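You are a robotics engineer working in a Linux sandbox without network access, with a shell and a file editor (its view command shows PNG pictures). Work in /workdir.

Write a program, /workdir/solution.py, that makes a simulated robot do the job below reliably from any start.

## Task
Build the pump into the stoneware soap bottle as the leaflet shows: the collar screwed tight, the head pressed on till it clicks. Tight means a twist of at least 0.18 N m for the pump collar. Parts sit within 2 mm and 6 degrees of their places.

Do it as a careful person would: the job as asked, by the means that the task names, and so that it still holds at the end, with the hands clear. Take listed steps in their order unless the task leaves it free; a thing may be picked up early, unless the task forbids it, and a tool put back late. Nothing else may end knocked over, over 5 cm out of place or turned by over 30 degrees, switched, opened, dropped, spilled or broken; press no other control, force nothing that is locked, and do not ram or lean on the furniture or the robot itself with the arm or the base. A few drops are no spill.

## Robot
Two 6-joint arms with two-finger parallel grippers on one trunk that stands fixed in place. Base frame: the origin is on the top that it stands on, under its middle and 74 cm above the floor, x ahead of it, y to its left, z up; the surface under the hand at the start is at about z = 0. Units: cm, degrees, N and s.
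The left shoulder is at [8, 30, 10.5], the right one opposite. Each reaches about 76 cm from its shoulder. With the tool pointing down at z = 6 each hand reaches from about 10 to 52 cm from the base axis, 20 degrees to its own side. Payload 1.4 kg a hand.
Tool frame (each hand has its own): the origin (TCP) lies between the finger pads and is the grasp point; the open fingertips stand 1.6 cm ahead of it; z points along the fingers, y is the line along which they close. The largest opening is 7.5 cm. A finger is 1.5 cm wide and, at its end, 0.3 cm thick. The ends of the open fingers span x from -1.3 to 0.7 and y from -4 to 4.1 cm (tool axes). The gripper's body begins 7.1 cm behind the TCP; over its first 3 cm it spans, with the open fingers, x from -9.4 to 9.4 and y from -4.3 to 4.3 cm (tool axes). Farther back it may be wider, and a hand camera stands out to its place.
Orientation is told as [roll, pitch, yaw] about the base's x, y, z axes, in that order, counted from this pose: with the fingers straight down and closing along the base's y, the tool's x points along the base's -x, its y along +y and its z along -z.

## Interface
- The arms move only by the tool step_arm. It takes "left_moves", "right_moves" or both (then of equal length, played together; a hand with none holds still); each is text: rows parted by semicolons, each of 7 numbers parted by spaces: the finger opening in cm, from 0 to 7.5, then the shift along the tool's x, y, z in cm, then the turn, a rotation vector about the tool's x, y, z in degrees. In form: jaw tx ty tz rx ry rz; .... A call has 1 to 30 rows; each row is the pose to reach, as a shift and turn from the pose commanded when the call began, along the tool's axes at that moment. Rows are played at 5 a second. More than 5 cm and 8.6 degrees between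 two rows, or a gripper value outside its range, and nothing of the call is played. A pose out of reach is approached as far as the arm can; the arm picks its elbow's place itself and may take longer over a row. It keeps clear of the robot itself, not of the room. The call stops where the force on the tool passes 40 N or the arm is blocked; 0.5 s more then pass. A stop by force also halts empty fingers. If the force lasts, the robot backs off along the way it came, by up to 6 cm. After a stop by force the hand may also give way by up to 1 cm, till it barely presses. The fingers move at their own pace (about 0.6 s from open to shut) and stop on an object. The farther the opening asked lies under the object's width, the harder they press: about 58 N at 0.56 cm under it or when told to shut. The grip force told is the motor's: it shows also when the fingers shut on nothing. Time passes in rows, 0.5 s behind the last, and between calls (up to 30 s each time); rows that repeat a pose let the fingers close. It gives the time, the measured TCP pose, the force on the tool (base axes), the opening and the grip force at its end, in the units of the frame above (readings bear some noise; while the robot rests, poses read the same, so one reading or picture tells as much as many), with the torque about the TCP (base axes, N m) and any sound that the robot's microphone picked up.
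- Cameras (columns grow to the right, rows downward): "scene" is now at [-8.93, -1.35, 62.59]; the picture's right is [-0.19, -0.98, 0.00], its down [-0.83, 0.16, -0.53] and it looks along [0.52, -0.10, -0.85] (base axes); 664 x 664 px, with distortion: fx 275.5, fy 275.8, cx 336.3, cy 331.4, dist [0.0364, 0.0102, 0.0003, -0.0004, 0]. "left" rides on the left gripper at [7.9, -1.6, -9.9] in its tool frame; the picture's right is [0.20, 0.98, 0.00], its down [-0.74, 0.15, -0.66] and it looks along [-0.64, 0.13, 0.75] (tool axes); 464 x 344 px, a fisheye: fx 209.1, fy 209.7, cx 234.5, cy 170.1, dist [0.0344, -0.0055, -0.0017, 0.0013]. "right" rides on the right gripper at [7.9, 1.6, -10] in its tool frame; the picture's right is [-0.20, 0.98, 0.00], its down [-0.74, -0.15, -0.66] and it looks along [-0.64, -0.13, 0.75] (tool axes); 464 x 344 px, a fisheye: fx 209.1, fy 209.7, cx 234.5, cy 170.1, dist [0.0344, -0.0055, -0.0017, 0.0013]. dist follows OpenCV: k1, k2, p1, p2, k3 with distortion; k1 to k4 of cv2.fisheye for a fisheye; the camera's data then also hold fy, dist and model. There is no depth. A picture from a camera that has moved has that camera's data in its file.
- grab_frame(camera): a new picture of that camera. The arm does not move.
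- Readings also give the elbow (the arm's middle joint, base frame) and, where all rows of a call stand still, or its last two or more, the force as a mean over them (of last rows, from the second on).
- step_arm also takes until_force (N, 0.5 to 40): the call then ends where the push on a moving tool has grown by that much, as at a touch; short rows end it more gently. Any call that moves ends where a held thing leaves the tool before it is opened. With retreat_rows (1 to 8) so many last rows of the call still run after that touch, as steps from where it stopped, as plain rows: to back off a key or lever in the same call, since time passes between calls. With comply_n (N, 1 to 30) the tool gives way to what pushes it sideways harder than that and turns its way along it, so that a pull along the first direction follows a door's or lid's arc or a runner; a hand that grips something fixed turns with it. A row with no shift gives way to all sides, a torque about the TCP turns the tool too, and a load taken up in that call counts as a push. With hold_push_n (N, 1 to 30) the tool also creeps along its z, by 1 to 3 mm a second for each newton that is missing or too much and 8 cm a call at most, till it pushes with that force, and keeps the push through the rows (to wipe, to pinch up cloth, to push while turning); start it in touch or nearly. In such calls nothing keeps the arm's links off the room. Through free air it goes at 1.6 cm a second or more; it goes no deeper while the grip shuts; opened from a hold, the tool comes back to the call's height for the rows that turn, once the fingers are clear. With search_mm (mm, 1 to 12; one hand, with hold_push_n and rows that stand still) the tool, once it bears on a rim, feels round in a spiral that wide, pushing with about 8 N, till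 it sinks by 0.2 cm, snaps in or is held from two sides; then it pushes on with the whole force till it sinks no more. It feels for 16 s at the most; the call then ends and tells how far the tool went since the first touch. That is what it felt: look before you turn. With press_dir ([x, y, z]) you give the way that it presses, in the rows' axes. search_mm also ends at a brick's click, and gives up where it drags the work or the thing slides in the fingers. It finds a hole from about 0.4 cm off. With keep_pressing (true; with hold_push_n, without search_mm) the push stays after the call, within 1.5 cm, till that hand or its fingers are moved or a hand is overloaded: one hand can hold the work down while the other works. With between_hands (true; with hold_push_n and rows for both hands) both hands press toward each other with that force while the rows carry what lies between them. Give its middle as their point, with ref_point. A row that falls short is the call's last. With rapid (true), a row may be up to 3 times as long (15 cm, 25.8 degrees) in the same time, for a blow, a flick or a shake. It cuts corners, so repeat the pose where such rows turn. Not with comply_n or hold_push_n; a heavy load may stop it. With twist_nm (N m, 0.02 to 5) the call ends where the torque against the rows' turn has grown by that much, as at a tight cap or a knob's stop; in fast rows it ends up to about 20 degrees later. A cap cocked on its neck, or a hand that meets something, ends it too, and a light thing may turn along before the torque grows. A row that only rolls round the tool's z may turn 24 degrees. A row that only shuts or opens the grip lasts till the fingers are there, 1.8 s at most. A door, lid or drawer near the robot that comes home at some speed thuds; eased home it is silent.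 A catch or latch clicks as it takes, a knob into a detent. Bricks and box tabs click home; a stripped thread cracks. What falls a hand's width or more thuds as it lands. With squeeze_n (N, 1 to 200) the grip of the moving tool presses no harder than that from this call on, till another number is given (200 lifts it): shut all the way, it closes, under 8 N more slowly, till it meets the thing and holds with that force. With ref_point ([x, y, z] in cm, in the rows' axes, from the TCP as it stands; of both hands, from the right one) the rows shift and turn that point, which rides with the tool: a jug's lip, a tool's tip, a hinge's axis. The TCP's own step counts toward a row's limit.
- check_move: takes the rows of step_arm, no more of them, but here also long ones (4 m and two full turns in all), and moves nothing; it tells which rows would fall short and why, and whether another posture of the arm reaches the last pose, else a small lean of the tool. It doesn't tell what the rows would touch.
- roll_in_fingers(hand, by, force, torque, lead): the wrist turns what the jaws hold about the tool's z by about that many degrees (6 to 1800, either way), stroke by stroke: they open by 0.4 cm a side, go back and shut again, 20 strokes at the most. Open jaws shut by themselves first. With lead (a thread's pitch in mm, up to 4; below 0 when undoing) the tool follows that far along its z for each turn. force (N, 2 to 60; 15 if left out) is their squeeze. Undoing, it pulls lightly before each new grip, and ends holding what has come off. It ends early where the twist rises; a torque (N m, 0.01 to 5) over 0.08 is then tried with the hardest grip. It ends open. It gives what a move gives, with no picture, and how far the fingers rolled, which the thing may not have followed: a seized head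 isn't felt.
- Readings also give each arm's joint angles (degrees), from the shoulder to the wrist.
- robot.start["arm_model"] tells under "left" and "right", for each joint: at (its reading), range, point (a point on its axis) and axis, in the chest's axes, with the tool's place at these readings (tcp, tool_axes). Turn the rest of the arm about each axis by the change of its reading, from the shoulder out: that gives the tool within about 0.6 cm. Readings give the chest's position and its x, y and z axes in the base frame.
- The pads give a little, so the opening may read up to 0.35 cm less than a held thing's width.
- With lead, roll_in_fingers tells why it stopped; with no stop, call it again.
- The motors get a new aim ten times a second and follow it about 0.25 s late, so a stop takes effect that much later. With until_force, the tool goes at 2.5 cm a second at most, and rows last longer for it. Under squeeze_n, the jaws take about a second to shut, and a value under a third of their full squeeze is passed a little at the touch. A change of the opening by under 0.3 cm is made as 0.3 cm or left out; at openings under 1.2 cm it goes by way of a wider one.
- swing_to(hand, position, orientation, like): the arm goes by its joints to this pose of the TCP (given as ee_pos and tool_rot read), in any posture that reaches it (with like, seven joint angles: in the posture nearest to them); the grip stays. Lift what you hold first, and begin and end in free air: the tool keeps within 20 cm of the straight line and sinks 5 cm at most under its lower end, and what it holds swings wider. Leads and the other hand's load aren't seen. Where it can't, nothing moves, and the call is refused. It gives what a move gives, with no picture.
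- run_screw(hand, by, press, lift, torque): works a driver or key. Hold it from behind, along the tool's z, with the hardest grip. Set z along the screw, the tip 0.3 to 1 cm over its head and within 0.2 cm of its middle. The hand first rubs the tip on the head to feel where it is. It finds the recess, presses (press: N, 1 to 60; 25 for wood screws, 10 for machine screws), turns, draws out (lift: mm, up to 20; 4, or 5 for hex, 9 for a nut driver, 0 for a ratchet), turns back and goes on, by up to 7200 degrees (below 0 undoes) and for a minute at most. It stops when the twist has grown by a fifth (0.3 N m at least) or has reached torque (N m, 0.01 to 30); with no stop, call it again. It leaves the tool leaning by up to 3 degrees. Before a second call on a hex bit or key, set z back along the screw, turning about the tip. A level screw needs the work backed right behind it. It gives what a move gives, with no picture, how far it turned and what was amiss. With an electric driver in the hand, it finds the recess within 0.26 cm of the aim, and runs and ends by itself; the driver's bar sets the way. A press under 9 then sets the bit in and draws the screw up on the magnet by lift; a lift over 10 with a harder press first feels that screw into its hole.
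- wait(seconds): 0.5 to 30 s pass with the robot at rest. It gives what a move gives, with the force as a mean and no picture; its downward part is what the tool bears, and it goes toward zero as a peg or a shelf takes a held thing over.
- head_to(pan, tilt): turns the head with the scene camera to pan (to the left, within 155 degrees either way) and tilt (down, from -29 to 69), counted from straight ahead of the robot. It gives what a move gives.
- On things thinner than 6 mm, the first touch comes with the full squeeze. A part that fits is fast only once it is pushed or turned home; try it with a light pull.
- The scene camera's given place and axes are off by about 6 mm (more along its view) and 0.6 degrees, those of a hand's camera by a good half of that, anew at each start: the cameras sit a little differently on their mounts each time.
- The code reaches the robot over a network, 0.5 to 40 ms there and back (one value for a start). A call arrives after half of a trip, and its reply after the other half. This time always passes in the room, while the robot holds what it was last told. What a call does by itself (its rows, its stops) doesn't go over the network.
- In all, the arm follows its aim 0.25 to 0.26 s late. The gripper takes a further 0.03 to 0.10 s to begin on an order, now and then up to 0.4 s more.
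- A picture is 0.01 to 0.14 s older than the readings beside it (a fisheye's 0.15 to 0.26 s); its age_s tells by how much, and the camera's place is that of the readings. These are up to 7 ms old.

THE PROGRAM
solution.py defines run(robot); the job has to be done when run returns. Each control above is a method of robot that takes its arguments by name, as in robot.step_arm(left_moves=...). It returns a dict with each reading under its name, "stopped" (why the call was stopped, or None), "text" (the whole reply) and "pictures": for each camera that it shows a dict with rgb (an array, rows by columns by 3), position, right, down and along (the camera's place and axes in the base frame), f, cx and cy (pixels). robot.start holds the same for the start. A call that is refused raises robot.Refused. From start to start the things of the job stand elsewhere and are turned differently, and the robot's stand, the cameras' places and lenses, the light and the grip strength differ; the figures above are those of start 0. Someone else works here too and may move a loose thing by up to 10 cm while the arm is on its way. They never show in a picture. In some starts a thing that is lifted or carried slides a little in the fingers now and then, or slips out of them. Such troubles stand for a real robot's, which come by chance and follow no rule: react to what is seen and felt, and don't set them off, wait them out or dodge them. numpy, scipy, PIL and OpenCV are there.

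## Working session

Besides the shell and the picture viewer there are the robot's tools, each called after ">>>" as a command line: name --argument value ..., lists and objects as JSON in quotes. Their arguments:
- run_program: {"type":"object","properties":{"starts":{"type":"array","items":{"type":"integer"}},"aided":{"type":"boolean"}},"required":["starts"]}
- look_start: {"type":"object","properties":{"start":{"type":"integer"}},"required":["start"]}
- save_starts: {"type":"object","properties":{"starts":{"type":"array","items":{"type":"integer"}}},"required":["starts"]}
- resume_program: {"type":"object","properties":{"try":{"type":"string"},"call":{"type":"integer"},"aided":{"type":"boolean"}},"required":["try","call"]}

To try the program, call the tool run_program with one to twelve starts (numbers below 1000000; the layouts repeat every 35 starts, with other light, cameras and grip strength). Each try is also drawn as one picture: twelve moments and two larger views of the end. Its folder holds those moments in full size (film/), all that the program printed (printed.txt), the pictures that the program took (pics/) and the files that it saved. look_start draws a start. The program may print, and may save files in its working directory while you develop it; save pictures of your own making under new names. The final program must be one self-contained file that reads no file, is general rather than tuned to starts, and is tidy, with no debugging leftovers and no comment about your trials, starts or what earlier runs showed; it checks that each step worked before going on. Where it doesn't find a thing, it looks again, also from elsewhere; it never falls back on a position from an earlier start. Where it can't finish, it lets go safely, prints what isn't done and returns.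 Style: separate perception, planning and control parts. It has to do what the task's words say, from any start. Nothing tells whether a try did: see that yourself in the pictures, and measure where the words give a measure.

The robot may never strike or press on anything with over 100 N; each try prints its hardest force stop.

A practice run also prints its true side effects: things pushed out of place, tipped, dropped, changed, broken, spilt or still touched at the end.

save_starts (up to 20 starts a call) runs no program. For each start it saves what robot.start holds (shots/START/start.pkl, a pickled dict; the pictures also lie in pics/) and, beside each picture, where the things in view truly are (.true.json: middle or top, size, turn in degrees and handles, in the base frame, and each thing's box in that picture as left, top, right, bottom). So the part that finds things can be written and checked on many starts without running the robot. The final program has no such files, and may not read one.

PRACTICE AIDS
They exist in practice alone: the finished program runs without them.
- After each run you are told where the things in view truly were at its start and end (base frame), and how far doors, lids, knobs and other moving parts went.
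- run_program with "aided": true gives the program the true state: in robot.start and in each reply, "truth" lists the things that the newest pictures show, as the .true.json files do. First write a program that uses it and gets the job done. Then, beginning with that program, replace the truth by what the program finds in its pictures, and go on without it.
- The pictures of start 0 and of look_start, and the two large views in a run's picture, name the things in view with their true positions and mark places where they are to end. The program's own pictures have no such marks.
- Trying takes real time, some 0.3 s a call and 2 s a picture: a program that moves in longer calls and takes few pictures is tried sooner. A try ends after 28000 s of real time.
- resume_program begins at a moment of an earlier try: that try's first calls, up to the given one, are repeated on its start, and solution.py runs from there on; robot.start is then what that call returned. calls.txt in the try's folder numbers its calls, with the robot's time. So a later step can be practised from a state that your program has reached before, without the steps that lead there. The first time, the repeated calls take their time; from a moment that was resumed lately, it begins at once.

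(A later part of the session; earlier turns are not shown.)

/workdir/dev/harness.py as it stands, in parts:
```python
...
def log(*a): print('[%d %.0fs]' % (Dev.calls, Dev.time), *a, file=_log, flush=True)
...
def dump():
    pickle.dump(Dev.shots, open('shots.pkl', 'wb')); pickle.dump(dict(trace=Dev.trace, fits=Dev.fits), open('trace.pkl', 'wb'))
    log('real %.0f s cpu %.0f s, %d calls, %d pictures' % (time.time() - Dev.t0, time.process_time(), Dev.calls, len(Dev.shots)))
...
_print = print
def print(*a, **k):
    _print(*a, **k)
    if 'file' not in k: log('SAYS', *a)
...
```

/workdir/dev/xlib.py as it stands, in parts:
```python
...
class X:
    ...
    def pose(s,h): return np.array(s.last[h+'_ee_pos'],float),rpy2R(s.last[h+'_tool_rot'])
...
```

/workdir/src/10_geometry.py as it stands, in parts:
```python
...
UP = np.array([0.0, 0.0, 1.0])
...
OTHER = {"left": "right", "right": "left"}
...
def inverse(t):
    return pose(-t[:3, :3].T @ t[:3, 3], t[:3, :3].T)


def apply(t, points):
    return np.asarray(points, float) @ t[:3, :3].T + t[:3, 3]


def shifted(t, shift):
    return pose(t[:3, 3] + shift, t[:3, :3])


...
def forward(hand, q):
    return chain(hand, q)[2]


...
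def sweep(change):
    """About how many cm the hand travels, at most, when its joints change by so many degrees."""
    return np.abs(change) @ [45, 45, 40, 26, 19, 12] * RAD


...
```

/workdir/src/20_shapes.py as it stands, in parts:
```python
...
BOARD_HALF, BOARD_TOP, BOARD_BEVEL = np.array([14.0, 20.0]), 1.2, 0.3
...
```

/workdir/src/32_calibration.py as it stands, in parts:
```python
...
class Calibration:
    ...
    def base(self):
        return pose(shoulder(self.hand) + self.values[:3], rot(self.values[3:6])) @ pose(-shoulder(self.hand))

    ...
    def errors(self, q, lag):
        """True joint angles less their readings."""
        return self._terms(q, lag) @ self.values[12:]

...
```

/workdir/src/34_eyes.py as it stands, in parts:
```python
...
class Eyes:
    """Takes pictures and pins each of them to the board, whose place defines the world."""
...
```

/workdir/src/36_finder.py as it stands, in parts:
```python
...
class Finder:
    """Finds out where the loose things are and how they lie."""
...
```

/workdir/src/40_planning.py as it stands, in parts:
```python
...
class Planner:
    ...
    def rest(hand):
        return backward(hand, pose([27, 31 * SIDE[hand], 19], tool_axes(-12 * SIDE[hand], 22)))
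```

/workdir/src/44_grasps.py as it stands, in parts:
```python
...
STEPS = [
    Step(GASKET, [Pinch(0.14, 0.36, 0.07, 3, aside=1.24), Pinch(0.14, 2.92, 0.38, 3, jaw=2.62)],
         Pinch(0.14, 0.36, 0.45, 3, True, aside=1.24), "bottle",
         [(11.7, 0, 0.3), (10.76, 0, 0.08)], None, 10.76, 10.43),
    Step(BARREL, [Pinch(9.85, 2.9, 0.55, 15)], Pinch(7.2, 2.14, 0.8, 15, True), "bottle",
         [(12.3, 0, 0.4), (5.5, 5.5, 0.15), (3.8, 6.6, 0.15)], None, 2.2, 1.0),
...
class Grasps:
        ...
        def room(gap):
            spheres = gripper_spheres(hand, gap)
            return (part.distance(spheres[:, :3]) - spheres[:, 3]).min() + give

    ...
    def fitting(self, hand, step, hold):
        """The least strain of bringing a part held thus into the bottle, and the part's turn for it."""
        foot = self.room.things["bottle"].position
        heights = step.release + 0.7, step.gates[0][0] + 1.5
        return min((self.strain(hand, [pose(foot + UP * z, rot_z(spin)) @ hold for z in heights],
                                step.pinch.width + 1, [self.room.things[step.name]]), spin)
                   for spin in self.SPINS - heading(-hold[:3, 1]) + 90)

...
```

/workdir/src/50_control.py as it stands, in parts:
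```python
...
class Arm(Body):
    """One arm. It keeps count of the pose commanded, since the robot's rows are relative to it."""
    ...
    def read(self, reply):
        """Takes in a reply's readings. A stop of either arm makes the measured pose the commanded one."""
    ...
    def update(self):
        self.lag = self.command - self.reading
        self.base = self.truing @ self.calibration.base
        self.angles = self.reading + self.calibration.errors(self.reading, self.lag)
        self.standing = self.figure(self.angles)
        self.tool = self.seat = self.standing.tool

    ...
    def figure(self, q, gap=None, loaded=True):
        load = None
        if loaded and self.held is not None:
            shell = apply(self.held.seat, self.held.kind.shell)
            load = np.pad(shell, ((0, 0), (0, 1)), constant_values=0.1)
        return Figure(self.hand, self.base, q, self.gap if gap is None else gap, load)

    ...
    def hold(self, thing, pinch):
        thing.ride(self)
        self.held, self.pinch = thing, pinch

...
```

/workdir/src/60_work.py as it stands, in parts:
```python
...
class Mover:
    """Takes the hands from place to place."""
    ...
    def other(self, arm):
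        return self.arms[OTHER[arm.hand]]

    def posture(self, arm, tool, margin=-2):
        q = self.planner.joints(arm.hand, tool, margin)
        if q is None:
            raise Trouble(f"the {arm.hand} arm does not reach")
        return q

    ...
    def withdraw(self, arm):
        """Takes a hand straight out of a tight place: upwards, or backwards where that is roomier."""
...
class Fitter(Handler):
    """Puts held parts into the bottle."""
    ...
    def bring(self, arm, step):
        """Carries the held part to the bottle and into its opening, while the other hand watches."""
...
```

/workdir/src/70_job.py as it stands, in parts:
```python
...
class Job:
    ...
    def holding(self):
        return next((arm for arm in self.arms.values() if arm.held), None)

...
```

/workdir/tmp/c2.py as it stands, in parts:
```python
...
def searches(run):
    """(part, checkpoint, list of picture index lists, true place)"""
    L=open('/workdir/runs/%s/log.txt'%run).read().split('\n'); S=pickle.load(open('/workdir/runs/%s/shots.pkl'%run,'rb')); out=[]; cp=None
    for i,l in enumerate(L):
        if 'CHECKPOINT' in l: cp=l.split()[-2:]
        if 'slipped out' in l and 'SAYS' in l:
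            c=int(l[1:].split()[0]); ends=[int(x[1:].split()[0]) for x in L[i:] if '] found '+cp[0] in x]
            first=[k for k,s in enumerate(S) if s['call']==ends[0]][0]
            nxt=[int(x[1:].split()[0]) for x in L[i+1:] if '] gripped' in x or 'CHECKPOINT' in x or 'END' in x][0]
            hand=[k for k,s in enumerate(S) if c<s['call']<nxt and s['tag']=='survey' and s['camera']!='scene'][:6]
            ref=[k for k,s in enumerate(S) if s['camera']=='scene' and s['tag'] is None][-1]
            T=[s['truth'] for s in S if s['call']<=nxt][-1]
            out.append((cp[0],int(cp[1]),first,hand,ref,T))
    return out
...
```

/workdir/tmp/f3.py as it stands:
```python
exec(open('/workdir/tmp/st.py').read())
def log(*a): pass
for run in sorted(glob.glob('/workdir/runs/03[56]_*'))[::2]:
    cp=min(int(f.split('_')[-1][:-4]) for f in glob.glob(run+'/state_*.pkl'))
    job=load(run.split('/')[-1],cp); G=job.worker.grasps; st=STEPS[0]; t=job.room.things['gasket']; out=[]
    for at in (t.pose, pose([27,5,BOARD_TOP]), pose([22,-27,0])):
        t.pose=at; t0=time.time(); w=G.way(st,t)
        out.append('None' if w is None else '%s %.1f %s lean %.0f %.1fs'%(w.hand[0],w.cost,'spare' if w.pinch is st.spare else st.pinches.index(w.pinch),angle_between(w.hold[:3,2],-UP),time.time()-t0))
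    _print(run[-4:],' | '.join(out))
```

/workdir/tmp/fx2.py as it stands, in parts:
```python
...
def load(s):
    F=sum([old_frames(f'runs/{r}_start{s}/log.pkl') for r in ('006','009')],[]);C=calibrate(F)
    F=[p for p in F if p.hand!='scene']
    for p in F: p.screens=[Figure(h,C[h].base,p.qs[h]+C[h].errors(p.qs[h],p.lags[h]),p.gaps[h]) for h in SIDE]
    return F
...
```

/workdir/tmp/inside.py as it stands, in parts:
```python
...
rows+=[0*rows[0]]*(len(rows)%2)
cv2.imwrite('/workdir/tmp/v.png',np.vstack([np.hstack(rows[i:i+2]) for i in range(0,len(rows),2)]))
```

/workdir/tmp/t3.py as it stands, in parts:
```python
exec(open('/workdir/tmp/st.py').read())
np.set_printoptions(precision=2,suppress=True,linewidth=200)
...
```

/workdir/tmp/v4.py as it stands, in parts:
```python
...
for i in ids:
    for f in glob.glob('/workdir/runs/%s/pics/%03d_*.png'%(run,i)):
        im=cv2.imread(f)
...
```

```bash
cd /workdir && cat src/40_planning.py src/42_survey.py
```

```text
# ======================================================================================
# PLANNING 1: what is in the way, routes round it, and places to look from
# ======================================================================================


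class Room:
    """All that is known to stand on the table."""

    FLOOR_ALLOWANCE = 0.3  # the fingers may come this much nearer to what things rest on

    def __init__(self, board):
        self.board = board
        self.fixtures = [Thing(kind, board.pose @ pose([*at, BOARD_TOP]), spread(0, 0)) for kind, at in FIXTURES]
        self.things = {}
        self.built, self.steadied = ["bottle"], None
        self.leaflet = board.pose @ pose([17.5, 0, 0], rot_y(20))

    def peg_seat(self, kind):
        return apply(self.board.pose, PEG_SEATS[kind])

    def expect_on_peg(self, kind):
        self.things[kind.name] = Thing(kind, pose(self.peg_seat(kind)))

    def obstacles(self, skip=()):
        return [thing for thing in (*self.fixtures, *self.things.values()) if thing not in skip]

    def floor(self, points):
        """Height of the board or the table under these points."""
        return BOARD_TOP * (np.abs(apply(inverse(self.board.pose), points)[..., :2]) < BOARD_HALF).all(-1)

    def clearance(self, spheres, skip=()):
        centres, radii = spheres[:, :3], spheres[:, 3]
        gaps = np.minimum(centres[:, 2], self.board.distance(centres)) + self.FLOOR_ALLOWANCE * (radii < 1.5)
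        gaps = np.minimum(gaps, -apply(inverse(self.leaflet), centres)[:, 0])
        gaps = np.minimum(gaps, np.hypot(centres[:, 0], centres[:, 1]) - 5.5)
        gaps = np.minimum(gaps, np.maximum(47 - np.abs(centres[:, 1]), centres[:, 2] - 28))
        foot = np.hypot(centres[:, 0] - 6, np.abs(centres[:, 1]) - 30)
        gaps = np.minimum(gaps, np.maximum(foot - 7.5, centres[:, 2] - 15))
        least = (gaps - radii).min()
        for thing in self.obstacles(skip):
            middle = apply(thing.pose, thing.kind.middle)
            near = np.linalg.norm(centres - middle, axis=1) - radii - thing.kind.radius < min(least, 4)
            if near.any():
                least = min(least, (thing.distance(centres[near]) - radii[near]).min())
        return min(least, 4)


def spheres_apart(a, b):
    return (cdist(a[:, :3], b[:, :3]) - a[:, 3:] - b[:, 3]).min()


class Planner:
    """Finds postures and routes. Joint angles here are true ones, not readings."""

    def __init__(self, room, arms):
        self.room, self.arms = room, arms
        self.random = np.random.default_rng(0)
        self.parked = {hand: arm.figure(self.rest(hand), 7.5) for hand, arm in arms.items()}

    def margin(self, hand, q):
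        """Degrees to the nearest end of a joint's range."""
        return -99.0 if q is None else joint_margin(q - self.arms[hand].calibration.values[12:18])

    def joints(self, hand, tool, margin=2.0):
        q = backward(hand, inverse(self.arms[hand].base) @ tool)
        return q if self.margin(hand, q) >= margin else None

    def clearance(self, hand, q, gap=None, skip=(), others=None, loaded=True):
        """The least distance of an arm from anything; others are figures in place of the other arm."""
        arm = self.arms[hand]
        figure = arm.figure(q, gap, loaded)
        least = min(self.room.clearance(figure.spheres, (arm.held, *skip)),
                    spheres_apart(figure.spheres[:-len(figure.links)], figure.upper_arm[:-1]))
        for other in [self.arms[OTHER[hand]].standing] if others is None else others:
            if least > 0:
                least = min(least, spheres_apart(figure.spheres, np.vstack([other.spheres, other.upper_arm])) - 0.8)
        return least

    def crowding(self, hand, q):
        """A cost for coming near anything with more than the fingertips, or near where the other arm parks."""
        arm = self.arms[hand]
        spheres = Figure(hand, arm.base, q, 3).spheres
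        return (max(0, 1.8 - self.room.clearance(spheres[spheres[:, 3] > 0.7], [arm.held]))
                + 2 * max(0, 5 - spheres_apart(spheres, self.parked[OTHER[hand]].spheres)))

    def route(self, hand, goal, need=2.0):
        """Joint angles to pass on the way to goal, or None. Near its ends a route may be as tight as they are."""
        start = self.arms[hand].angles

        def lowest(q):
            spheres = self.arms[hand].figure(q).spheres
            return (spheres[:, 2] - spheres[:, 3]).min()

        ends = np.array([start, goal])
        tight = np.array([min(self.clearance(hand, end), need) - 0.25 for end in ends])
        low = np.array([lowest(end) - 0.5 for end in ends])

        def roomy(q):
            away = sweep(q - ends)
            return (lowest(q) >= min(3.2 * need, *(low + 0.12 * away))
                    and self.clearance(hand, q) >= min(need, *(tight + 0.06 * away)))

        def open_way(a, b):
            shares = np.linspace(0, 1, int(sweep(b - a) / 2.0) + 3)[1:-1]
            return all(roomy(a + share * (b - a)) for share in self.random.permutation(shares))

        if open_way(start, goal):
            return [goal]
        trees = [[start]], [[goal]]
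        for attempt in range(400):
            share = np.clip(self.random.uniform(-0.3, 1.3), 0, 1)
            scatter = self.random.uniform(0.2, 1) * min(28, 7 + attempt / 5)
            via = start + (goal - start) * share + scatter * (self.random.normal(size=6) - [0, 0.8, 0.8, 0, 0, 0])
            if self.margin(hand, via) < 3 or via[2] < STRETCHED or not roomy(via):
                continue
            ways = []
            for tree in trees:
                near = [tree[0], *sorted(tree[1:], key=lambda way: np.abs(way[-1] - via).sum())[:2]]
                way = next((way + [via] for way in near if open_way(way[-1], via)), None)
                if way:
                    tree.append(way)
                    ways.append(way)
            if len(ways) == 2:
                return ways[0][1:] + ways[1][-2::-1]
        return None

    def _posture_looking(self, hand, eye, target):
        """A random posture with the camera at eye and the target in the free part of its picture."""
        mount = self.arms[hand].calibration.mount
        ray = mount[:3, :3] @ rot_y(self.random.uniform(-28, 28)) @ rot_x(self.random.uniform(8, 28)) @ UP
        sight = unit(target - eye)
        turn = rot(sight * self.random.uniform(-180, 180)) @ rot_between(ray, sight)
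        return self.joints(hand, pose(eye - turn @ mount[:3, 3], turn), 4)

    def lookouts(self, hand, target, distances, elevations, need=1.5, count=25, tries=1500, avoid=None):
        """Up to count postures, each with its camera's place, that look at a target. They keep
        clear of the other arm: as it stands, or else in all the figures given."""
        found = []
        for _ in range(tries):
            way = rot_z(self.random.uniform(-180, 180)) @ rot_y(-self.random.uniform(*elevations))
            eye = target + way[:, 0] * self.random.uniform(*distances)
            q = self._posture_looking(hand, eye, target)
            if q is not None and q[2] > STRETCHED and self.clearance(hand, q, others=avoid) >= need:
                found.append((q, eye))
                if len(found) == count:
                    break
        return found

    def view(self, hand, q, points, screens=()):
        """Which points the camera of a hand in this posture would show."""
        figure = self.arms[hand].figure(q)
        camera = figure.tool @ self.arms[hand].calibration.mount
        rays = unit(apply(inverse(camera), points))
        seen = (np.abs(rays[:, 1]) < 0.66) & (rays[:, 2] > 0.55)
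        for screen in (figure, *screens):
            seen &= ~screen.hides(camera[:3, 3], points)
        return seen

    def post(self, hand, mouth, tall, figures, berth):
        """A posture from which a hand watches, from the side, how the other one (in these figures)
        brings a part that tall to the mouth; or None. If it can, it keeps berth away from that one."""
        worker = self.arms[OTHER[hand]]
        ring = mouth + np.array([rot_z(turn)[:, 0] * 0.9 + UP * z for turn in range(0, 360, 45)
                                 for z in (-0.5, 0, 0.6, 0.6 * tall)])
        own = unit(((figures[-1].tool @ worker.calibration.mount)[:3, 3] - mouth) * [1, 1, 0])

        def worth(spot):
            q, eye = spot
            sight, spheres = unit(eye - mouth), self.arms[hand].figure(q).spheres
            apart = min(spheres_apart(spheres, figure.spheres) for figure in figures)
            return ((0.2 + abs(np.cross(own, sight)[2])) * (1 - sight[2] ** 2) / max(11, np.linalg.norm(eye - mouth))
                    * self.view(hand, q, ring, figures[-1:]).mean() ** 3 * min(1, apart / berth) ** 4
                    / (1 + sweep(q - self.arms[hand].angles) / 400))

        target = mouth + UP * tall / 4
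        spots = self.lookouts(hand, target, (9 + tall / 2, 15 + tall / 2), (10, 45), 2.2, 30, 2500, figures)
        spots += self.lookouts(hand, target, (15, 26), (10, 60), 2.2, 31 - len(spots), 1500, figures)
        return max(spots, key=worth)[0] if spots else None

    @staticmethod
    def rest(hand):
        return backward(hand, pose([27, 31 * SIDE[hand], 19], tool_axes(-12 * SIDE[hand], 22)))


def survey_postures(planner, hand, count):
    """Postures from which a hand's camera shows its side of the table from several directions."""
    room, arm = planner.room, planner.arms[hand]
    grid = np.stack(np.meshgrid(np.arange(-22, 18, 3.0), SIDE[hand] * np.arange(-8, 29, 3.0), [1.5]), -1)
    spots = apply(room.board.pose, grid.reshape(-1, 3))
    options = []
    for _ in range(10):
        for spot in planner.random.permutation(spots)[:14]:
            for q, eye in planner.lookouts(hand, spot, (19, 28), (45, 85), need=3.5, count=1, tries=25):
                figure = arm.figure(q, 1.0)
                if figure.tool[2, 3] < 9:
                    continue
                rays = (spots - eye) @ (figure.tool @ arm.calibration.mount)[:3, :3]
                seen = (np.abs(unit(rays)[:, 1]) < 0.66) & (unit(rays)[:, 2] > 0.55) & ~figure.hides(eye, spots)
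                for thing in room.obstacles():
                    seen &= ~thing.hides(eye, spots + UP)
                options.append((q, seen * np.minimum(1, (eye[2] * 24 / (rays ** 2).sum(1))), unit(eye - spots)))
        if len(options) > 70:
            break
    chosen, covered = [], np.zeros(len(spots))

    def gain(option):
        novelty = np.min([np.ones(len(spots))] + [np.maximum(np.linalg.norm(option[2] - old[2], axis=1) / 0.5,
                                                             old[1] == 0) for old in chosen], axis=0)
        return option[1] * novelty

    while options and len(chosen) < count:
        best = options.pop(int(np.argmax([gain(option) @ np.exp(-covered) for option in options])))
        covered += gain(best)
        chosen.append(best)
    order = [arm.angles]
    while chosen:
        order.append(chosen.pop(int(np.argmin([np.abs(option[0] - order[-1]).max() for option in chosen])))[0])
    return order[1:]
```

```bash
cd /workdir && grep -v -E "s (step_arm|grab_frame|wait)$" runs/062_start3024/calls.txt | head -30; grep -v -E "s (step_arm|grab_frame|wait)$" runs/062_start3027/calls.txt | head -20; cat > tmp/pl.py <<'EOF'
import sys,glob,json
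run=sys.argv[1]
pics=sorted((int(f.split('/')[-1].split('_')[0]),f) for f in glob.glob('/workdir/runs/%s/pics/*.png'%run))[3:]
calls=[l.split() for l in open('/workdir/runs/%s/calls.txt'%run) if l[0].isdigit()]
k=0; out=[]
for c in calls:
    p=''
    if c[3]=='grab_frame' and k<len(pics):
        f=pics[k][1]; k+=1; d=json.load(open(f[:-4]+'.json')); p=f.split('/')[-1][:-4]+('' if 'scene' in f else str([round(x) for x in d['position']]).replace(' ',''))
    if int(sys.argv[2])<=int(c[0])<=int(sys.argv[3]): out.append('%s@%s:%s'%(c[0],c[1].split('.')[0],p or c[3][:2]))
print(' '.join(out))
EOF
```

```text
1 1.7 s swing_to
2 2.5 s swing_to
68 129.1 s swing_to
71 132.5 s swing_to
344 530.8 s swing_to
372 578.5 s swing_to
776 1146.8 s swing_to
780 1149.9 s swing_to
1 1.7 s swing_to
2 2.6 s swing_to
290 464.9 s swing_to
293 467.9 s swing_to
324 522.4 s swing_to
327 527.4 s swing_to
```

```bash
cd /workdir && python3 tmp/pl.py 062_start3024 735 785; echo; python3 tmp/pl.py 062_start3027 268 332
```

```text
735@1077:st 736@1078:st 737@1079:st 738@1080:st 739@1081:st 740@1082:st 741@1083:st 742@1085:st 743@1086:st 744@1087:st 745@1089:st 746@1090:st 747@1092:st 748@1093:st 749@1094:st 750@1097:st 751@1098:wa 752@1098:785_left[43,15,25] 753@1098:786_right[38,-4,6] 754@1098:787_scene 755@1104:st 756@1105:789_scene 757@1110:st 758@1110:791_right[19,-20,13] 759@1112:792_scene 760@1116:st 761@1117:st 762@1117:795_scene 763@1123:st 764@1123:797_left[31,-4,12] 765@1125:st 766@1126:st 767@1130:st 768@1131:st 769@1132:802_scene 770@1139:st 771@1140:st 772@1142:st 773@1144:st 774@1146:st 775@1146:808_scene 776@1146:sw 777@1148:st 778@1148:811_scene 779@1149:812_scene 780@1149:sw 781@1152:st 782@1152:815_right[17,-19,17] 783@1153:816_scene 784@1158:st 785@1158:818_right[35,-8,14]

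268@426:291_scene 269@432:st 270@432:293_left[19,-8,14] 271@433:st 272@434:st 273@436:st 274@439:st 275@440:st 276@441:299_scene 277@448:st 278@449:st 279@449:302_scene 280@455:st 281@456:st 282@456:305_right[29,-10,17] 283@456:306_scene 284@458:st 285@459:st 286@461:st 287@462:st 288@464:st 289@464:312_scene 290@464:sw 291@467:st 292@467:315_scene 293@467:sw 294@473:st 295@473:318_scene 296@473:319_scene 297@476:st 298@476:321_left[23,27,17] 299@477:322_scene 300@480:st 301@480:324_left[24,23,14] 302@480:325_scene 303@486:st 304@486:327_left[26,34,10] 305@488:st 306@488:329_scene 307@493:st 308@493:331_left[27,31,15] 309@495:st 310@496:st 311@499:st 312@501:st 313@501:336_scene 314@507:st 315@508:st 316@508:339_right[27,-7,16] 317@509:340_scene 318@515:st 319@516:st 320@518:st 321@520:st 322@521:st 323@521:346_scene 324@522:sw 325@526:st 326@526:349_scene 327@527:sw 328@533:st 329@533:352_scene 330@534:353_scene 331@538:st 332@538:355_left[12,3,14]
```

```bash
cd /workdir && cat > tmp/v5.py <<'EOF'
import sys,cv2,glob,numpy as np
ims=[]
for spec in sys.argv[1:]:
    run,ids=spec.split(':')
    for i in ids.split(','):
        for f in glob.glob('/workdir/runs/%s/pics/%03d_*.png'%(run,int(i))):
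            im=cv2.imread(f)
            if im.shape[0]>400: im=im[170:490,90:570]
            im=cv2.resize(im,(480,320),interpolation=cv2.INTER_AREA)
            cv2.putText(im,run[-4:]+' '+f.split('/')[-1][:-4],(2,14),0,0.5,(0,0,255),1); ims.append(im)
ims+=[0*ims[0]]*(-len(ims)%3)
cv2.imwrite('/workdir/tmp/v.png',np.vstack([np.hstack(ims[i:i+3]) for i in range(0,len(ims),3)]))
EOF
python3 tmp/v5.py 062_start3024:802,808,811 062_start3027:306,312,318,340,346,352
```

```text
(no output)
```

View /workdir/tmp/v.png

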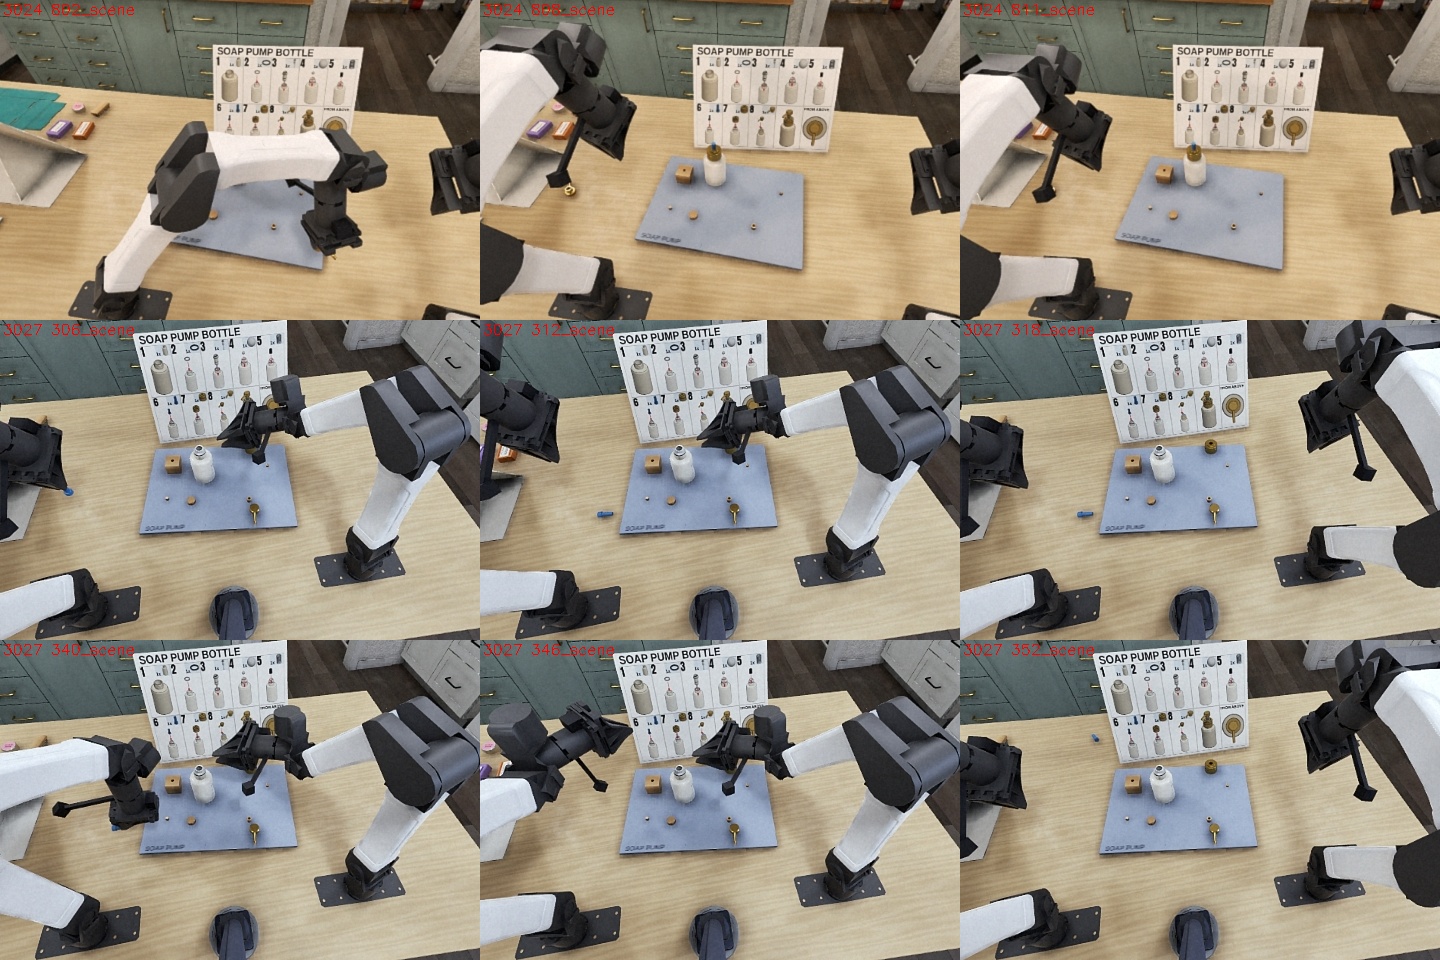

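```bash
cd /workdir && cat src/44_grasps.py; cat tmp/st.py; ls runs/*/state_*.pkl | cut -d/ -f2 | cut -d_ -f1 | sort | uniq -c | tail -22 | tr '\n' ' '; nproc
```

```text
# ======================================================================================
# PLANNING 2: the steps of the leaflet, and how to take hold of each part for them
# ======================================================================================

PAD = np.array([0.05, 0, 1.0])  # the middle of a fingertip
PAD_CORNERS = np.array([[0.65, 0, 1.6], [-0.55, 0, 1.6]])


def backed(tool, distance):
    return tool @ pose([0, 0, -distance])


class Pinch:
    """A grip across a part at some height on it. The fingers come from its top (or from its
    bottom) and reach past that height by `overhang`; a shallow grip, of something that lies flat,
    is made with their blunt corners. Across a rubber ring they shut no further than `jaw`.
    A ring that is taken by its wall has its axis `aside` from between them; a spout is taken so far `out`."""

    def __init__(self, height, width, overhang, squeeze, from_below=False, jaw=0.0, aside=0.0, out=0.0):
        self.point, self.width, self.overhang = np.array([out, 0, height]), width, overhang
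        self.squeeze, self.jaw, self.aside = squeeze, jaw, aside
        self.frame, self.shallow = pose(self.point, rot_x(180 * from_below)), overhang < 0.1

    def hold(self, spin, lean):
        """The tool's pose in the part's frame."""
        axes = tool_axes(spin, lean)
        down = -axes[2]
        pad = PAD_CORNERS[1] if self.shallow else PAD + UP * max(0, 0.6 - 0.36 * self.width)
        pad = pad + down * (((PAD_CORNERS - pad) @ down).max() - self.overhang)
        return self.frame @ pose(-axes @ (pad + [0, self.aside, 0]), axes)


class Step:
    """A part's way into the bottle. Heights are those of its origin over the bottle's foot.

    pinches: the grips for putting it in, the best first; spare: a grip that leaves room for those.
    guide: the thing that it is lined up with. gates: where it is lined up on the way down, as
    (height, point of the part to centre, tolerance). rim: where it meets a tight opening, if any."""

    def __init__(self, kind, pinches, spare, guide, gates, rim, release, seat):
        self.kind, self.name, self.pinches, self.pinch, self.spare = kind, kind.name, pinches, pinches[0], spare
        self.guide, self.gates, self.rim, self.release, self.seat = guide, gates, rim, release, seat


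HOVER = 0.5  # a part is lined up this far over a tight opening
SPOUT_PINCH = Pinch(1.63, 0.64, 0.6, 20, out=2.6)
STEPS = [
    Step(GASKET, [Pinch(0.14, 0.36, 0.07, 3, aside=1.24), Pinch(0.14, 2.92, 0.38, 3, jaw=2.62)],
         Pinch(0.14, 0.36, 0.45, 3, True, aside=1.24), "bottle",
         [(11.7, 0, 0.3), (10.76, 0, 0.08)], None, 10.76, 10.43),
    Step(BARREL, [Pinch(9.85, 2.9, 0.55, 15)], Pinch(7.2, 2.14, 0.8, 15, True), "bottle",
         [(12.3, 0, 0.4), (5.5, 5.5, 0.15), (3.8, 6.6, 0.15)], None, 2.2, 1.0),
    Step(BALL, [Pinch(0, 1.2, 0.4, 6)], Pinch(0, 1.2, 0.3, 6, True), "barrel",
         [(13.5, 0, 0.4), (12.5, 0, 0.2)], None, 12.5, 7.6),
    Step(SPRING, [Pinch(1.7, 1.45, 0.55, 4)], Pinch(0.45, 1.45, 0.5, 4, True), "barrel",
         [(13.2, 0, 0.35)], (11.79, 0, 0.07), 11.0, 8.3),
    Step(PISTON, [Pinch(3.0, 0.98, 0.8, 10)], Pinch(0.45, 1.49, 0.5, 10, True), "barrel",
         [(13.2, 0, 0.35)], (11.79, 0, 0.06), 10.75, 10.45),
    Step(COLLAR, [Pinch(1.6, 3.76, 0.85, 20)], Pinch(0.6, 3.76, 0.6, 20, True), "piston",
         [(15.3, 0, 0.35), (13.0, 2.3, 0.3)], (11.75, 2.3, 0.06), 10.25, 10.14),
    Step(HEAD, [Pinch(1.6, 2.56, 0.6, 20)], Pinch(0.42, 1.7, 0.45, 20, True), "piston",
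         [(15.4, 0, 0.3)], (14.0, 0, 0.06), 13.0, 13.0)]
COLLAR_TIGHT, THREAD_PITCH = 9.22, 0.3
BODY_PINCH = Pinch(6, 5.8, 0.6, 28)

Way = namedtuple("Way", "cost hand pinch hold opening rise")
Handover = namedtuple("Handover", "cost pinch hold place")
Strokes = namedtuple("Strokes", "cost hand lean spin angle")


class Grasps:
    """Chooses hand, direction and lean of a grip so that both ends of a carry are within reach."""

    SPINS, LEANS = np.arange(0, 360, 15), np.arange(-120, 121, 7.5)

    def __init__(self, planner):
        self.planner, self.room, self.arms = planner, planner.room, planner.arms

    def strain(self, hand, tools, gap, skip=(), need=0.35):
        """How awkward the worst of these poses is; infinite if one can't be taken."""
        postures = [self.planner.joints(hand, tool, 3) for tool in tools]
        if any(q is None for q in postures):
            return np.inf
        worst = 0
        for q in postures:
            room = self.planner.clearance(hand, q, gap, skip, others=(), loaded=False)
            if room < need:
                return np.inf
            worst = max(worst, max(0, 12 - self.planner.margin(hand, q)) / 6 + max(0, -42 - q[2]) / 8
                        + 4 * max(0, need + 0.35 - room) + self.planner.crowding(hand, q))
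        return worst

    @staticmethod
    def fits(hand, kind, pinch, hold):
        """Whether the fingers can shut on a part without meeting it anywhere else."""
        part, give = Thing(kind, inverse(hold)), 0.22 * bool(pinch.aside)

        def room(gap):
            spheres = gripper_spheres(hand, gap)
            return (part.distance(spheres[:, :3]) - spheres[:, 3]).min() + give

        return apply(part.pose, pinch.point)[2] < 1.55 and room(pinch.width) > -0.06 and room(pinch.width + 1.2) > 0.25

    def taking(self, hand, thing, pinch, hold, cost, need):
        """The way to take a part with this hold, or None. For lack of room a grip from the part's side
        may be a shallower one, and a grip from its end may be off the middle of the pads."""
        endwise = abs(hold[2, 2])
        shifts = [(0, 0, 0)]
        if endwise < 0.5:
            shifts += [(0, 0, -0.22)]
        elif endwise > 0.85 and need < 0.1:
            shifts += [(0.38, 0, 0), (-0.38, 0, 0)]
        ways = (self._taking(hand, thing, pinch, hold @ pose(shift), cost + any(shift), need) for shift in shifts)
        return next(filter(None, ways), None)

    def _taking(self, hand, thing, pinch, hold, cost, need):
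        tool = thing.pose @ hold
        if (tool[2, 2] > -0.4 or self.planner.joints(hand, tool, 3) is None
                or not self.fits(hand, thing.kind, pinch, hold)):
            return None
        shut = gripper_spheres(hand, pinch.width - 0.3)
        if (self.room.things["bottle"].distance(apply(tool, shut[:, :3]) - 0.3 * UP) < shut[:, 3]).any():
            return None  # the fingers could catch the bottle's neck along with the part
        top = apply(thing.pose, thing.kind.shell)[:, 2].max()
        rise = max(2.2, top - apply(tool, PAD_CORNERS)[:, 2].min() + 1.2)
        cost += abs(tool[2, 1]) * 4 + angle_between(tool[:3, 2], -UP) / 90
        for spare, narrow in ((1.3, 0), (0.8, 1.0)):
            opening = pinch.width + spare
            spheres = gripper_spheres(hand, opening)
            if (thing.distance(apply(shifted(tool, UP * 0.25 * rise), spheres[:, :3])) - spheres[:, 3]).min() < 0.1:
                continue
            descent = [shifted(tool, UP * rise * share) for share in (0, 0.4, 1)]
            strain = self.strain(hand, descent, opening, [thing], need)
            for hover in rise + np.arange(0, 5, 1.5) if strain < np.inf else ():
                if self.strain(hand, [shifted(tool, UP * hover)], opening, need=0.5) < np.inf:
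                    return Way(cost + strain + narrow, hand, pinch, hold, opening, hover)
        return None

    def fitting(self, hand, step, hold):
        """The least strain of bringing a part held thus into the bottle, and the part's turn for it."""
        foot = self.room.things["bottle"].position
        heights = step.release + 0.7, step.gates[0][0] + 1.5
        return min((self.strain(hand, [pose(foot + UP * z, rot_z(spin)) @ hold for z in heights],
                                step.pinch.width + 1, [self.room.things[step.name]]), spin)
                   for spin in self.SPINS - heading(-hold[:3, 1]) + 90)

    def _fittings(self, hand, step, pinch):
        return {lean: self.fitting(hand, step, pinch.hold(0, lean))[0] if abs(lean) <= 90 else np.inf
                for lean in self.LEANS}

    def way(self, step, thing):
        """The best way to take a loose part, with less room to spare if it has to be; or None.
        Either end of a lying spring may count as its top."""
        lies = [thing.pose]
        if thing.kind is SPRING and abs(thing.axis[2]) < 0.5:
            lies.append(thing.pose @ pose(2 * SPRING.middle, rot_x(180)))
        for need, detour in ((0.35, np.inf), (0.08, np.inf), (0.35, 20), (-0.15, 20)):
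            options = []
            for lie in lies:
                thing.pose = lie
                options.append((self._way(step, thing, need, detour), lie))
            way, thing.pose = min(options, key=lambda option: option[0].cost if option[0] else np.inf)
            if way:
                return way
        return None

    def _way(self, step, thing, need, detour):
        """Straight into the bottle if it can be, else by a handover, or at the cost of a detour by another spot."""
        best = None
        for pinch in step.pinches:
            for hand in SIDE:
                for (lean, strain), spin in itertools.product(self._fittings(hand, step, pinch).items(), self.SPINS):
                    way = strain < np.inf and self.taking(hand, thing, pinch, pinch.hold(spin, lean), strain, need)
                    if way and (best is None or way.cost < best.cost):
                        best = way
            if best and best.cost < 5.5:
                return best
        others = [(step.spare, 3), *[(pinch, 6) for pinch in step.pinches], *[(SPOUT_PINCH, 5)] * (step.kind is HEAD)]
        spares = [self.taking(hand, thing, pinch, pinch.hold(spin, lean), cost, need)
                  for hand, (pinch, cost), lean, spin in itertools.product(SIDE, others, self.LEANS, self.SPINS)]
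        for way in sorted(filter(None, spares), key=lambda way: way.cost)[:12]:
            if best and best.cost < way.cost:
                break
            plan = self.handover(step, way.hand, way.pinch, way.hold)
            further = plan.cost if plan else detour
            if way.cost + further < (best.cost if best else np.inf):
                best = way._replace(cost=way.cost + further)
                if further < 2.5:
                    break
        return best

    def handover(self, step, giver, grip, hold):
        """How the other hand can take a part over in the air, by its other end or its other wall; or None."""
        pinches = [pinch for pinch in (step.pinch, step.spare) if pinch is not grip or pinch.aside]
        return next(filter(None, (self._handover(step, giver, grip, hold, pinch) for pinch in pinches)), None)

    def _handover(self, step, giver, grip, hold, pinch):
        taker = OTHER[giver]
        fittings = dict.fromkeys(self.LEANS, 0) if pinch is step.spare else self._fittings(taker, step, pinch)

        def gripper(hand, tool, gap):
            spheres = gripper_spheres(hand, gap)
            return np.column_stack([apply(tool, spheres[:, :3]), 1.25 * spheres[:, 3]])

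        giving, options = np.vstack([gripper(giver, hold, grip.width + gap) for gap in (0, 0.8)]), []
        for lean, spin in itertools.product(self.LEANS, self.SPINS):
            new = pinch.hold(spin, lean)
            if fittings[lean] < np.inf and self.fits(taker, step.kind, pinch, new):
                apart = min(spheres_apart(giving, gripper(taker, new, pinch.width + gap)) for gap in (0, 1.2))
                if apart > 0.15 and spheres_apart(giving, gripper(taker, backed(new, 4), pinch.width + 1.2)) > 1.1:
                    options.append((fittings[lean] + 6 * max(0, 0.55 - apart), new))
        options, best, random = sorted(options, key=lambda option: option[0])[:40], None, self.planner.random
        held = [self.room.things[step.name]]
        for _ in range(2500 if options else 0):
            axes = tool_axes(random.uniform(0, 360), random.uniform(0, 100)) @ rot_z(random.uniform(0, 360))
            tool = pose(random.uniform([20, -14, 10], [40, 14, 24]), axes)
            if self.planner.joints(giver, tool, 8) is None:
                continue
            place, giving = tool @ inverse(hold), None
            for cost, new in (options[i] for i in random.permutation(len(options))[:12]):
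                cost += tool[2, 3] / 25
                if best and cost > best.cost or self.planner.joints(taker, place @ new, 8) is None:
                    continue
                giving = self.strain(giver, [tool, backed(tool, 4)], grip.width, held, 3) if giving is None else giving
                cost += giving + self.strain(taker, [place @ new, backed(place @ new, 4)], pinch.width + 1, held, 3)
                if cost < (best.cost if best else np.inf) and self._arms_apart({giver: tool, taker: place @ new}):
                    best = Handover(cost, pinch, new, place)
            if best and best.cost < options[0][0] + 0.9:
                break
        return best

    def _arms_apart(self, tools):
        a, b = (self.arms[hand].figure(self.planner.joints(hand, tool)) for hand, tool in tools.items())
        return min(spheres_apart(a.links, b.spheres), spheres_apart(b.links, a.spheres)) > 2.5

    def setting_down(self, hand, thing):
        """The tool's pose that has a held part on a free spot of the board, upright if it can stand."""
        random, best = self.planner.random, (np.inf, None)
        for attempt in range(600):
            lie = rot_y(90) @ rot_z(random.uniform(0, 360)) if thing.kind is BARREL or attempt > 300 else np.eye(3)
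            spot = apply(self.room.board.pose, random.uniform(-1, 1, 3) * [9, 15, 0])
            at = pose(spot, rot_z(random.uniform(0, 360)) @ lie)
            tool = at @ inverse(thing.seat)
            points = np.vstack([apply(at, thing.kind.shell), apply(tool, PAD_CORNERS)])
            lift = UP * (BOARD_TOP + 0.1 - points[:, 2].min())
            if min(other.distance(points + lift).min() for other in self.room.obstacles([thing])) > 3:
                descent = [shifted(tool, lift + UP * z) for z in (0, 4)]
                cost = self.strain(hand, descent, self.arms[hand].gap + 1, [thing], 0.3)
                best = min(best, (cost, shifted(tool, lift)), key=lambda option: option[0])
            if best[0] < 1.5 + attempt / 60:
                break
        return best[1]

    def _collar_grips(self, hand, step, lean):
        """For each direction from which a hand can grip the collar: the strain and the joint angles."""
        collar, table = self.room.things[step.name], {}
        height = apply(inverse(self.room.things["bottle"].pose), collar.position)[2]
        for spin in self.SPINS:
            tool = pose(collar.position) @ step.pinch.hold(spin, lean)
            low = shifted(tool, UP * (COLLAR_TIGHT - height))
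            strain = self.strain(hand, [low, backed(tool, 4)], step.pinch.width + 1.3, need=0.3)
            if strain < np.inf:
                table[spin] = strain, self.planner.joints(hand, tool, -5)
        return table

    def _strokes(self, hand, step, lean, longest):
        table = self._collar_grips(hand, step, lean)
        for spin, (worst, here) in table.items():
            for angle in range(15, longest + 1, 15):
                strain, there = table.get((spin - angle) % 360, (np.inf, here + 99))
                if np.abs(there - here).max() > 40:
                    break
                worst, here = max(worst, strain), there
                yield Strokes(worst + 2 * longest / angle, hand, lean, spin, angle)

    def spinning(self, step):
        """The best way to run the collar down from above, in long strokes; or None."""
        plans = [plan for hand in SIDE for lean in self.LEANS[abs(self.LEANS) < 50]
                 for plan in self._strokes(hand, step, lean, 120)]
        return min(plans, key=lambda plan: plan.cost + abs(plan.lean) / 15, default=None)

    def tightening(self, step):
        """Short strokes for one hand, and the pose in which the other holds the bottle against them; or None."""
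        foot, collar = self.room.things["bottle"].position, self.room.things[step.name].position
        best = np.inf, None
        for hand, holder in OTHER.items():
            holds = []
            for height, lean, spin in itertools.product((5.5, 7.0), np.arange(-85, 86, 10), self.SPINS):
                axes = tool_axes(spin, lean)
                tool = pose(foot + UP * height - axes @ PAD, axes)
                strain = self.strain(holder, [tool, backed(tool, 5)], 7.5, need=0.45)
                if strain < np.inf:
                    spheres = self.arms[holder].figure(self.planner.joints(holder, tool), 7.0).spheres
                    holds.append((strain, tool, spheres[spheres[:, 3] > 0.3]))
            holds.sort(key=lambda hold: hold[0])
            plans = [plan for lean in np.arange(-80, 81, 10) for plan in self._strokes(hand, step, lean, 30)]
            for plan in sorted(plans):
                if not holds or plan.cost + holds[0][0] > best[0]:
                    break
                tools = [pose(collar) @ step.pinch.hold(plan.spin - turn, plan.lean) for turn in (0, plan.angle)]
                swept = np.vstack([self.arms[hand].figure(self.planner.joints(hand, tool, -5), 5).spheres
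                                   for tool in (*tools, *[backed(tool, 4) for tool in tools])])
                for strain, tool, spheres in holds:
                    if plan.cost + strain > best[0]:
                        break
                    apart = spheres_apart(swept, spheres)
                    cost = plan.cost + strain + 2 * max(0, 2.2 - apart)
                    if apart > 1.2 and cost < best[0]:
                        best = cost, (plan, tool)
        return best[1]
import sys,pickle,glob,os
os.makedirs('/tmp/w',exist_ok=True);os.chdir('/tmp/w')
for f in sorted(glob.glob('/workdir/src/*.py'))+['/workdir/dev/harness.py']: exec(compile(open(f).read(),f,'exec'))
class R: start={}
def load(run,call):
    return restore(R,'/workdir/runs/%s/state_%d.pkl'%(run,call))
def fits(run): return pickle.load(open('/workdir/runs/%s/trace.pkl'%run,'rb'))['fits']
     10 017      16 018       2 019      18 020      83 021      18 023      86 024      97 025      99 033       1 034      75 035      22 036      29 041      72 042      42 043      16 044      21 045      10 047      54 055      18 057       1 058       1 059 2
```

```bash
cd /workdir && cat > tmp/carry.py <<'EOF'
exec(open('/workdir/tmp/st.py').read())
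import sys,time
WAYS='/workdir/tmp/ways.pkl'
ways=pickle.load(open(WAYS,'rb')) if os.path.exists(WAYS) else {}
class Done(Exception): pass
def put(arm,q):
    arm.reading=q-arm.calibration.errors(q,0*q); arm.command=arm.reading; arm.counted=True; arm.update()
def follow(self,path,**k):
    last=self.angles
    for q in path:
        for p in np.linspace(last,q,int(sweep(q-last)/2)+2)[1:]:
            if self.held: T.append((self.base@forward(self.hand,p))[:3,3]); S.append(sweep(q-last)/(int(sweep(q-last)/2)+1))
            else: S2.append(sweep(q-last)/(int(sweep(q-last)/2)+1))
        last=q
    put(self,path[-1]); return True
Arm.follow=follow
Arm.relax=lambda s:True
def fingers(s,o,*a,**k): s.gap=s.jaw=o; s.update()
Arm.fingers=fingers
Finder.bottle_has_moved=lambda s:False
Eyes.look=lambda s,c:None
Eyes.measure_bottle=lambda s,p:True
def stop(*a): raise Done()
Fitter.sight_over_bottle=stop
_park=Mover.park
def park(self,arm):
    if arm.held: P.append(1)
    return _park(self,arm)
Mover.park=park
rows=[]
for run in sorted(os.path.basename(r) for p in sys.argv[1].split(',') for r in glob.glob('/workdir/runs/%s_*'%p)):
    if not os.path.exists('/workdir/runs/%s/log.txt'%run): continue
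    for l in open('/workdir/runs/%s/log.txt'%run):
        if 'CHECKPOINT' not in l: continue
        name,call=l.split()[-2:]
        if name in('screw','tighten'): continue
        try: job=load(run,int(call))
        except Exception as e: continue
        W=job.worker; step=next(s for s in STEPS if s.name==name); thing=job.room.things.get(name)
        if thing is None or job.holding(): continue
        job.link.crowdings=0; W.planner.parked={h:a.figure(W.planner.rest(h),7.5) for h,a in job.arms.items()}
        if not hasattr(job.room,'sides') and hasattr(Room,'upgrade'): job.room.upgrade()
        key=(run,call,sys.argv[2] if len(sys.argv)>2 else '')
        if key not in ways:
            way=W.grasps.way(step,thing); ways[key]=way and (way.hand,step.pinches.index(way.pinch) if way.pinch in step.pinches else None,way.hold,way.opening,way.rise,thing.pose)
        if not ways[key] or ways[key][1] is None: continue
        hand,pi,hold,opening,rise,thing.pose=ways[key]; arm=job.arms[hand]
        T,S,S2,P=[],[],[],[]
        put(W.other(arm),W.planner.rest(OTHER[hand]))
        try:
            put(arm,W.posture(arm,thing.pose@hold)); arm.gap=step.pinches[pi].width; arm.hold(thing,step.pinches[pi])
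            put(arm,W.posture(arm,shifted(arm.tool,UP*(rise+1)))); W.withdraw(arm)
            if W.grasps.fitting(hand,step,inverse(thing.seat))[0]==np.inf: continue
            T,S=[arm.position],[]; t=time.process_time()
            W.bring(arm,step)
        except Done: pass
        except Trouble as e: _print(run,name,'TROUBLE',e); continue
        T=np.array(T); B=apply(inverse(job.room.board.pose),T)
        off=np.maximum(np.abs(B[:,:2])-BOARD_HALF,0).max()
        length=np.linalg.norm(np.diff(T,axis=0),axis=1).sum(); direct=np.linalg.norm(T[-1]-T[0])
        rows.append((length,direct,sum(S),T[:,2].max()-T[-1,2],T[:,2].mean(),off,len(P)>0,W.watcher is None,time.process_time()-t))
        if len(sys.argv)>3: _print(run,name,hand,np.round(rows[-1],1))
pickle.dump(ways,open(WAYS,'wb'))
r=np.array(rows,float); _print(len(r),'cols: length direct sweep over-end meanz offboard parked nowatcher cpu')
for p in (50,75,90,100): _print(p,np.percentile(r,p,axis=0).round(1))
_print('mean',r.mean(0).round(2))
EOF
time python3 tmp/carry.py 055,057,043,042
```

```text
137 cols: length direct sweep over-end meanz offboard parked nowatcher cpu
50 [ 33.7  19.4 130.8   1.3  16.7   0.    0.    0.    1. ]
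75 [ 60.4  23.9 215.9   3.6  18.6   5.    1.    0.    1.1]
90 [ 79.1  28.4 263.3   7.1  20.8  10.9   1.    0.    1.2]
100 [109.4  37.3 332.1  20.6  29.2  22.6   1.    0.    2. ]
mean [ 44.17  20.57 154.09   2.49  17.14   3.1    0.35   0.     0.97]
real	5m28.750s
user	5m28.198s
sys	0m0.459s
```

```bash
cd /workdir; cmp solution.py tmp/final_v3.py && echo "solution = v3"; grep -n "def measure_bottle" -A14 src/34_eyes.py; grep -n "def develop" -A32 src/34_eyes.py; grep -n "def look" -A12 src/34_eyes.py; cat dev/f3.py; cp -r src tmp/src_v3
```

```text
solution = v3
177:    def measure_bottle(self, picture):
178-        """Measures where the bottle stands, also if it has been pushed a little; tells whether it was seen."""
179-        bottle, self.unstaged = self.room.things["bottle"], picture
180-        before = bottle.pose
181-        for doubt, reaches, enough in ((0.25, (12, 3, 2), 0.55), (1.0, (30, 8, 3, 2), 0.35)):
182-            self.measure(self.assembly(doubt), [picture], reaches)
183-            if bottle.support > enough:
184-                return True
185-            bottle.pose = before
186-        return False
187-
188-    def measure_built(self, part, pictures, sink, tilt, across=0.05):
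189-        """Measures how a part sits in the bottle; tells whether it was seen there."""
190-        shown = self.assembly()
191-        part.cov = spread([across, across, sink], [tilt, tilt, 5 * (part.kind is HEAD)])
123:    def develop(self, camera, data):
124-        picture = Picture(data)
125-        picture.camera = camera
126-        picture.bottles = [copy.copy(thing) for thing in self.room.things.values() if thing.kind is BOTTLE]
127-        arm = self.arms.get(camera)
128-        if arm:
129-            arm.true_to(None)
130-            picture.reading = arm.reading
131-            picture.pose, picture.cov = arm.calibration.camera(arm.reading, arm.lag)
132-        elif self.scene is not None and np.allclose(self.scene[0], picture.pose, atol=0.05):
133-            picture.pose, picture.cov = self.scene[1], self.scene[2] + spread(0.02, 0.02)
134-        given, cov = picture.pose, picture.cov
135-        picture.screens = [each.standing for each in self.arms.values()]
136-        doubt = 3.6 * np.sqrt(4 * np.trace(cov[:3, :3]) + np.trace(cov[3:, 3:]))
137-        reaches = (30, 20, 10, 5, 3, 2) if doubt > 2.5 and arm else (10, 5, 3, 2) if doubt > 1.2 else (5, 2)
138-        board = self.room.board
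139-        self.balance(picture, board)
140-        fit([board], [picture], reaches, self.room.obstacles())
141-        if board.support * board.points < 20:
142-            picture.pose, picture.cov = given, cov
143-        elif arm:
144-            arm.calibration.learn_board(arm.reading, arm.lag, picture, given, cov)
145-            arm.update()
146-        else:
147-            self.scene = Picture(data).pose, picture.pose, picture.cov
148-        if arm:
149-            arm.true_to(picture.pose @ inverse(arm.calibration.mount))
150-        picture.screens = [each.standing for each in self.arms.values()]
151-        return picture
152-
153-    def learn_fingers(self, picture):
154-        """Corrects the camera's seat on the hand by where the empty fingers show."""
155-        arm = self.arms[picture.camera]
120:    def look(self, camera):
121-        return self.develop(camera, self.link.call("grab_frame", camera=camera)["pictures"][camera])
122-
123-    def develop(self, camera, data):
124-        picture = Picture(data)
125-        picture.camera = camera
126-        picture.bottles = [copy.copy(thing) for thing in self.room.things.values() if thing.kind is BOTTLE]
127-        arm = self.arms.get(camera)
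128-        if arm:
129-            arm.true_to(None)
130-            picture.reading = arm.reading
131-            picture.pose, picture.cov = arm.calibration.camera(arm.reading, arm.lag)
132-        elif self.scene is not None and np.allclose(self.scene[0], picture.pose, atol=0.05):

# practice only: gasket laid off centre
_rng = np.random.default_rng(int(time.time() * 1000) % 100000 + os.getpid())
_mode = {'off': rot_z(_rng.uniform(0, 360))[:, 0] * _rng.uniform(0.2, 0.42)}
_goal = Fitter.goal
def goal(self, arm, step, height, spin=None):
    return shifted(_goal(self, arm, step, height, spin), _mode['off'] * (step.kind is GASKET))
Fitter.goal = goal
_centre = Fitter.centre_gasket
def centre(self, arm, step):
    log('CENTRE before', _mode['off'], rel('gasket'), self.things['gasket'].position - self.mouth(step))
    _centre(self, arm, step)
    log('CENTRE after', rel('gasket'), self.things['gasket'].position - self.mouth(step))
Fitter.centre_gasket = centre
_build2 = Job.build
def build2(self, step):
    if step.kind is SPRING: raise Trouble('enough')
    _build2(self, step)
Job.build = build2
```

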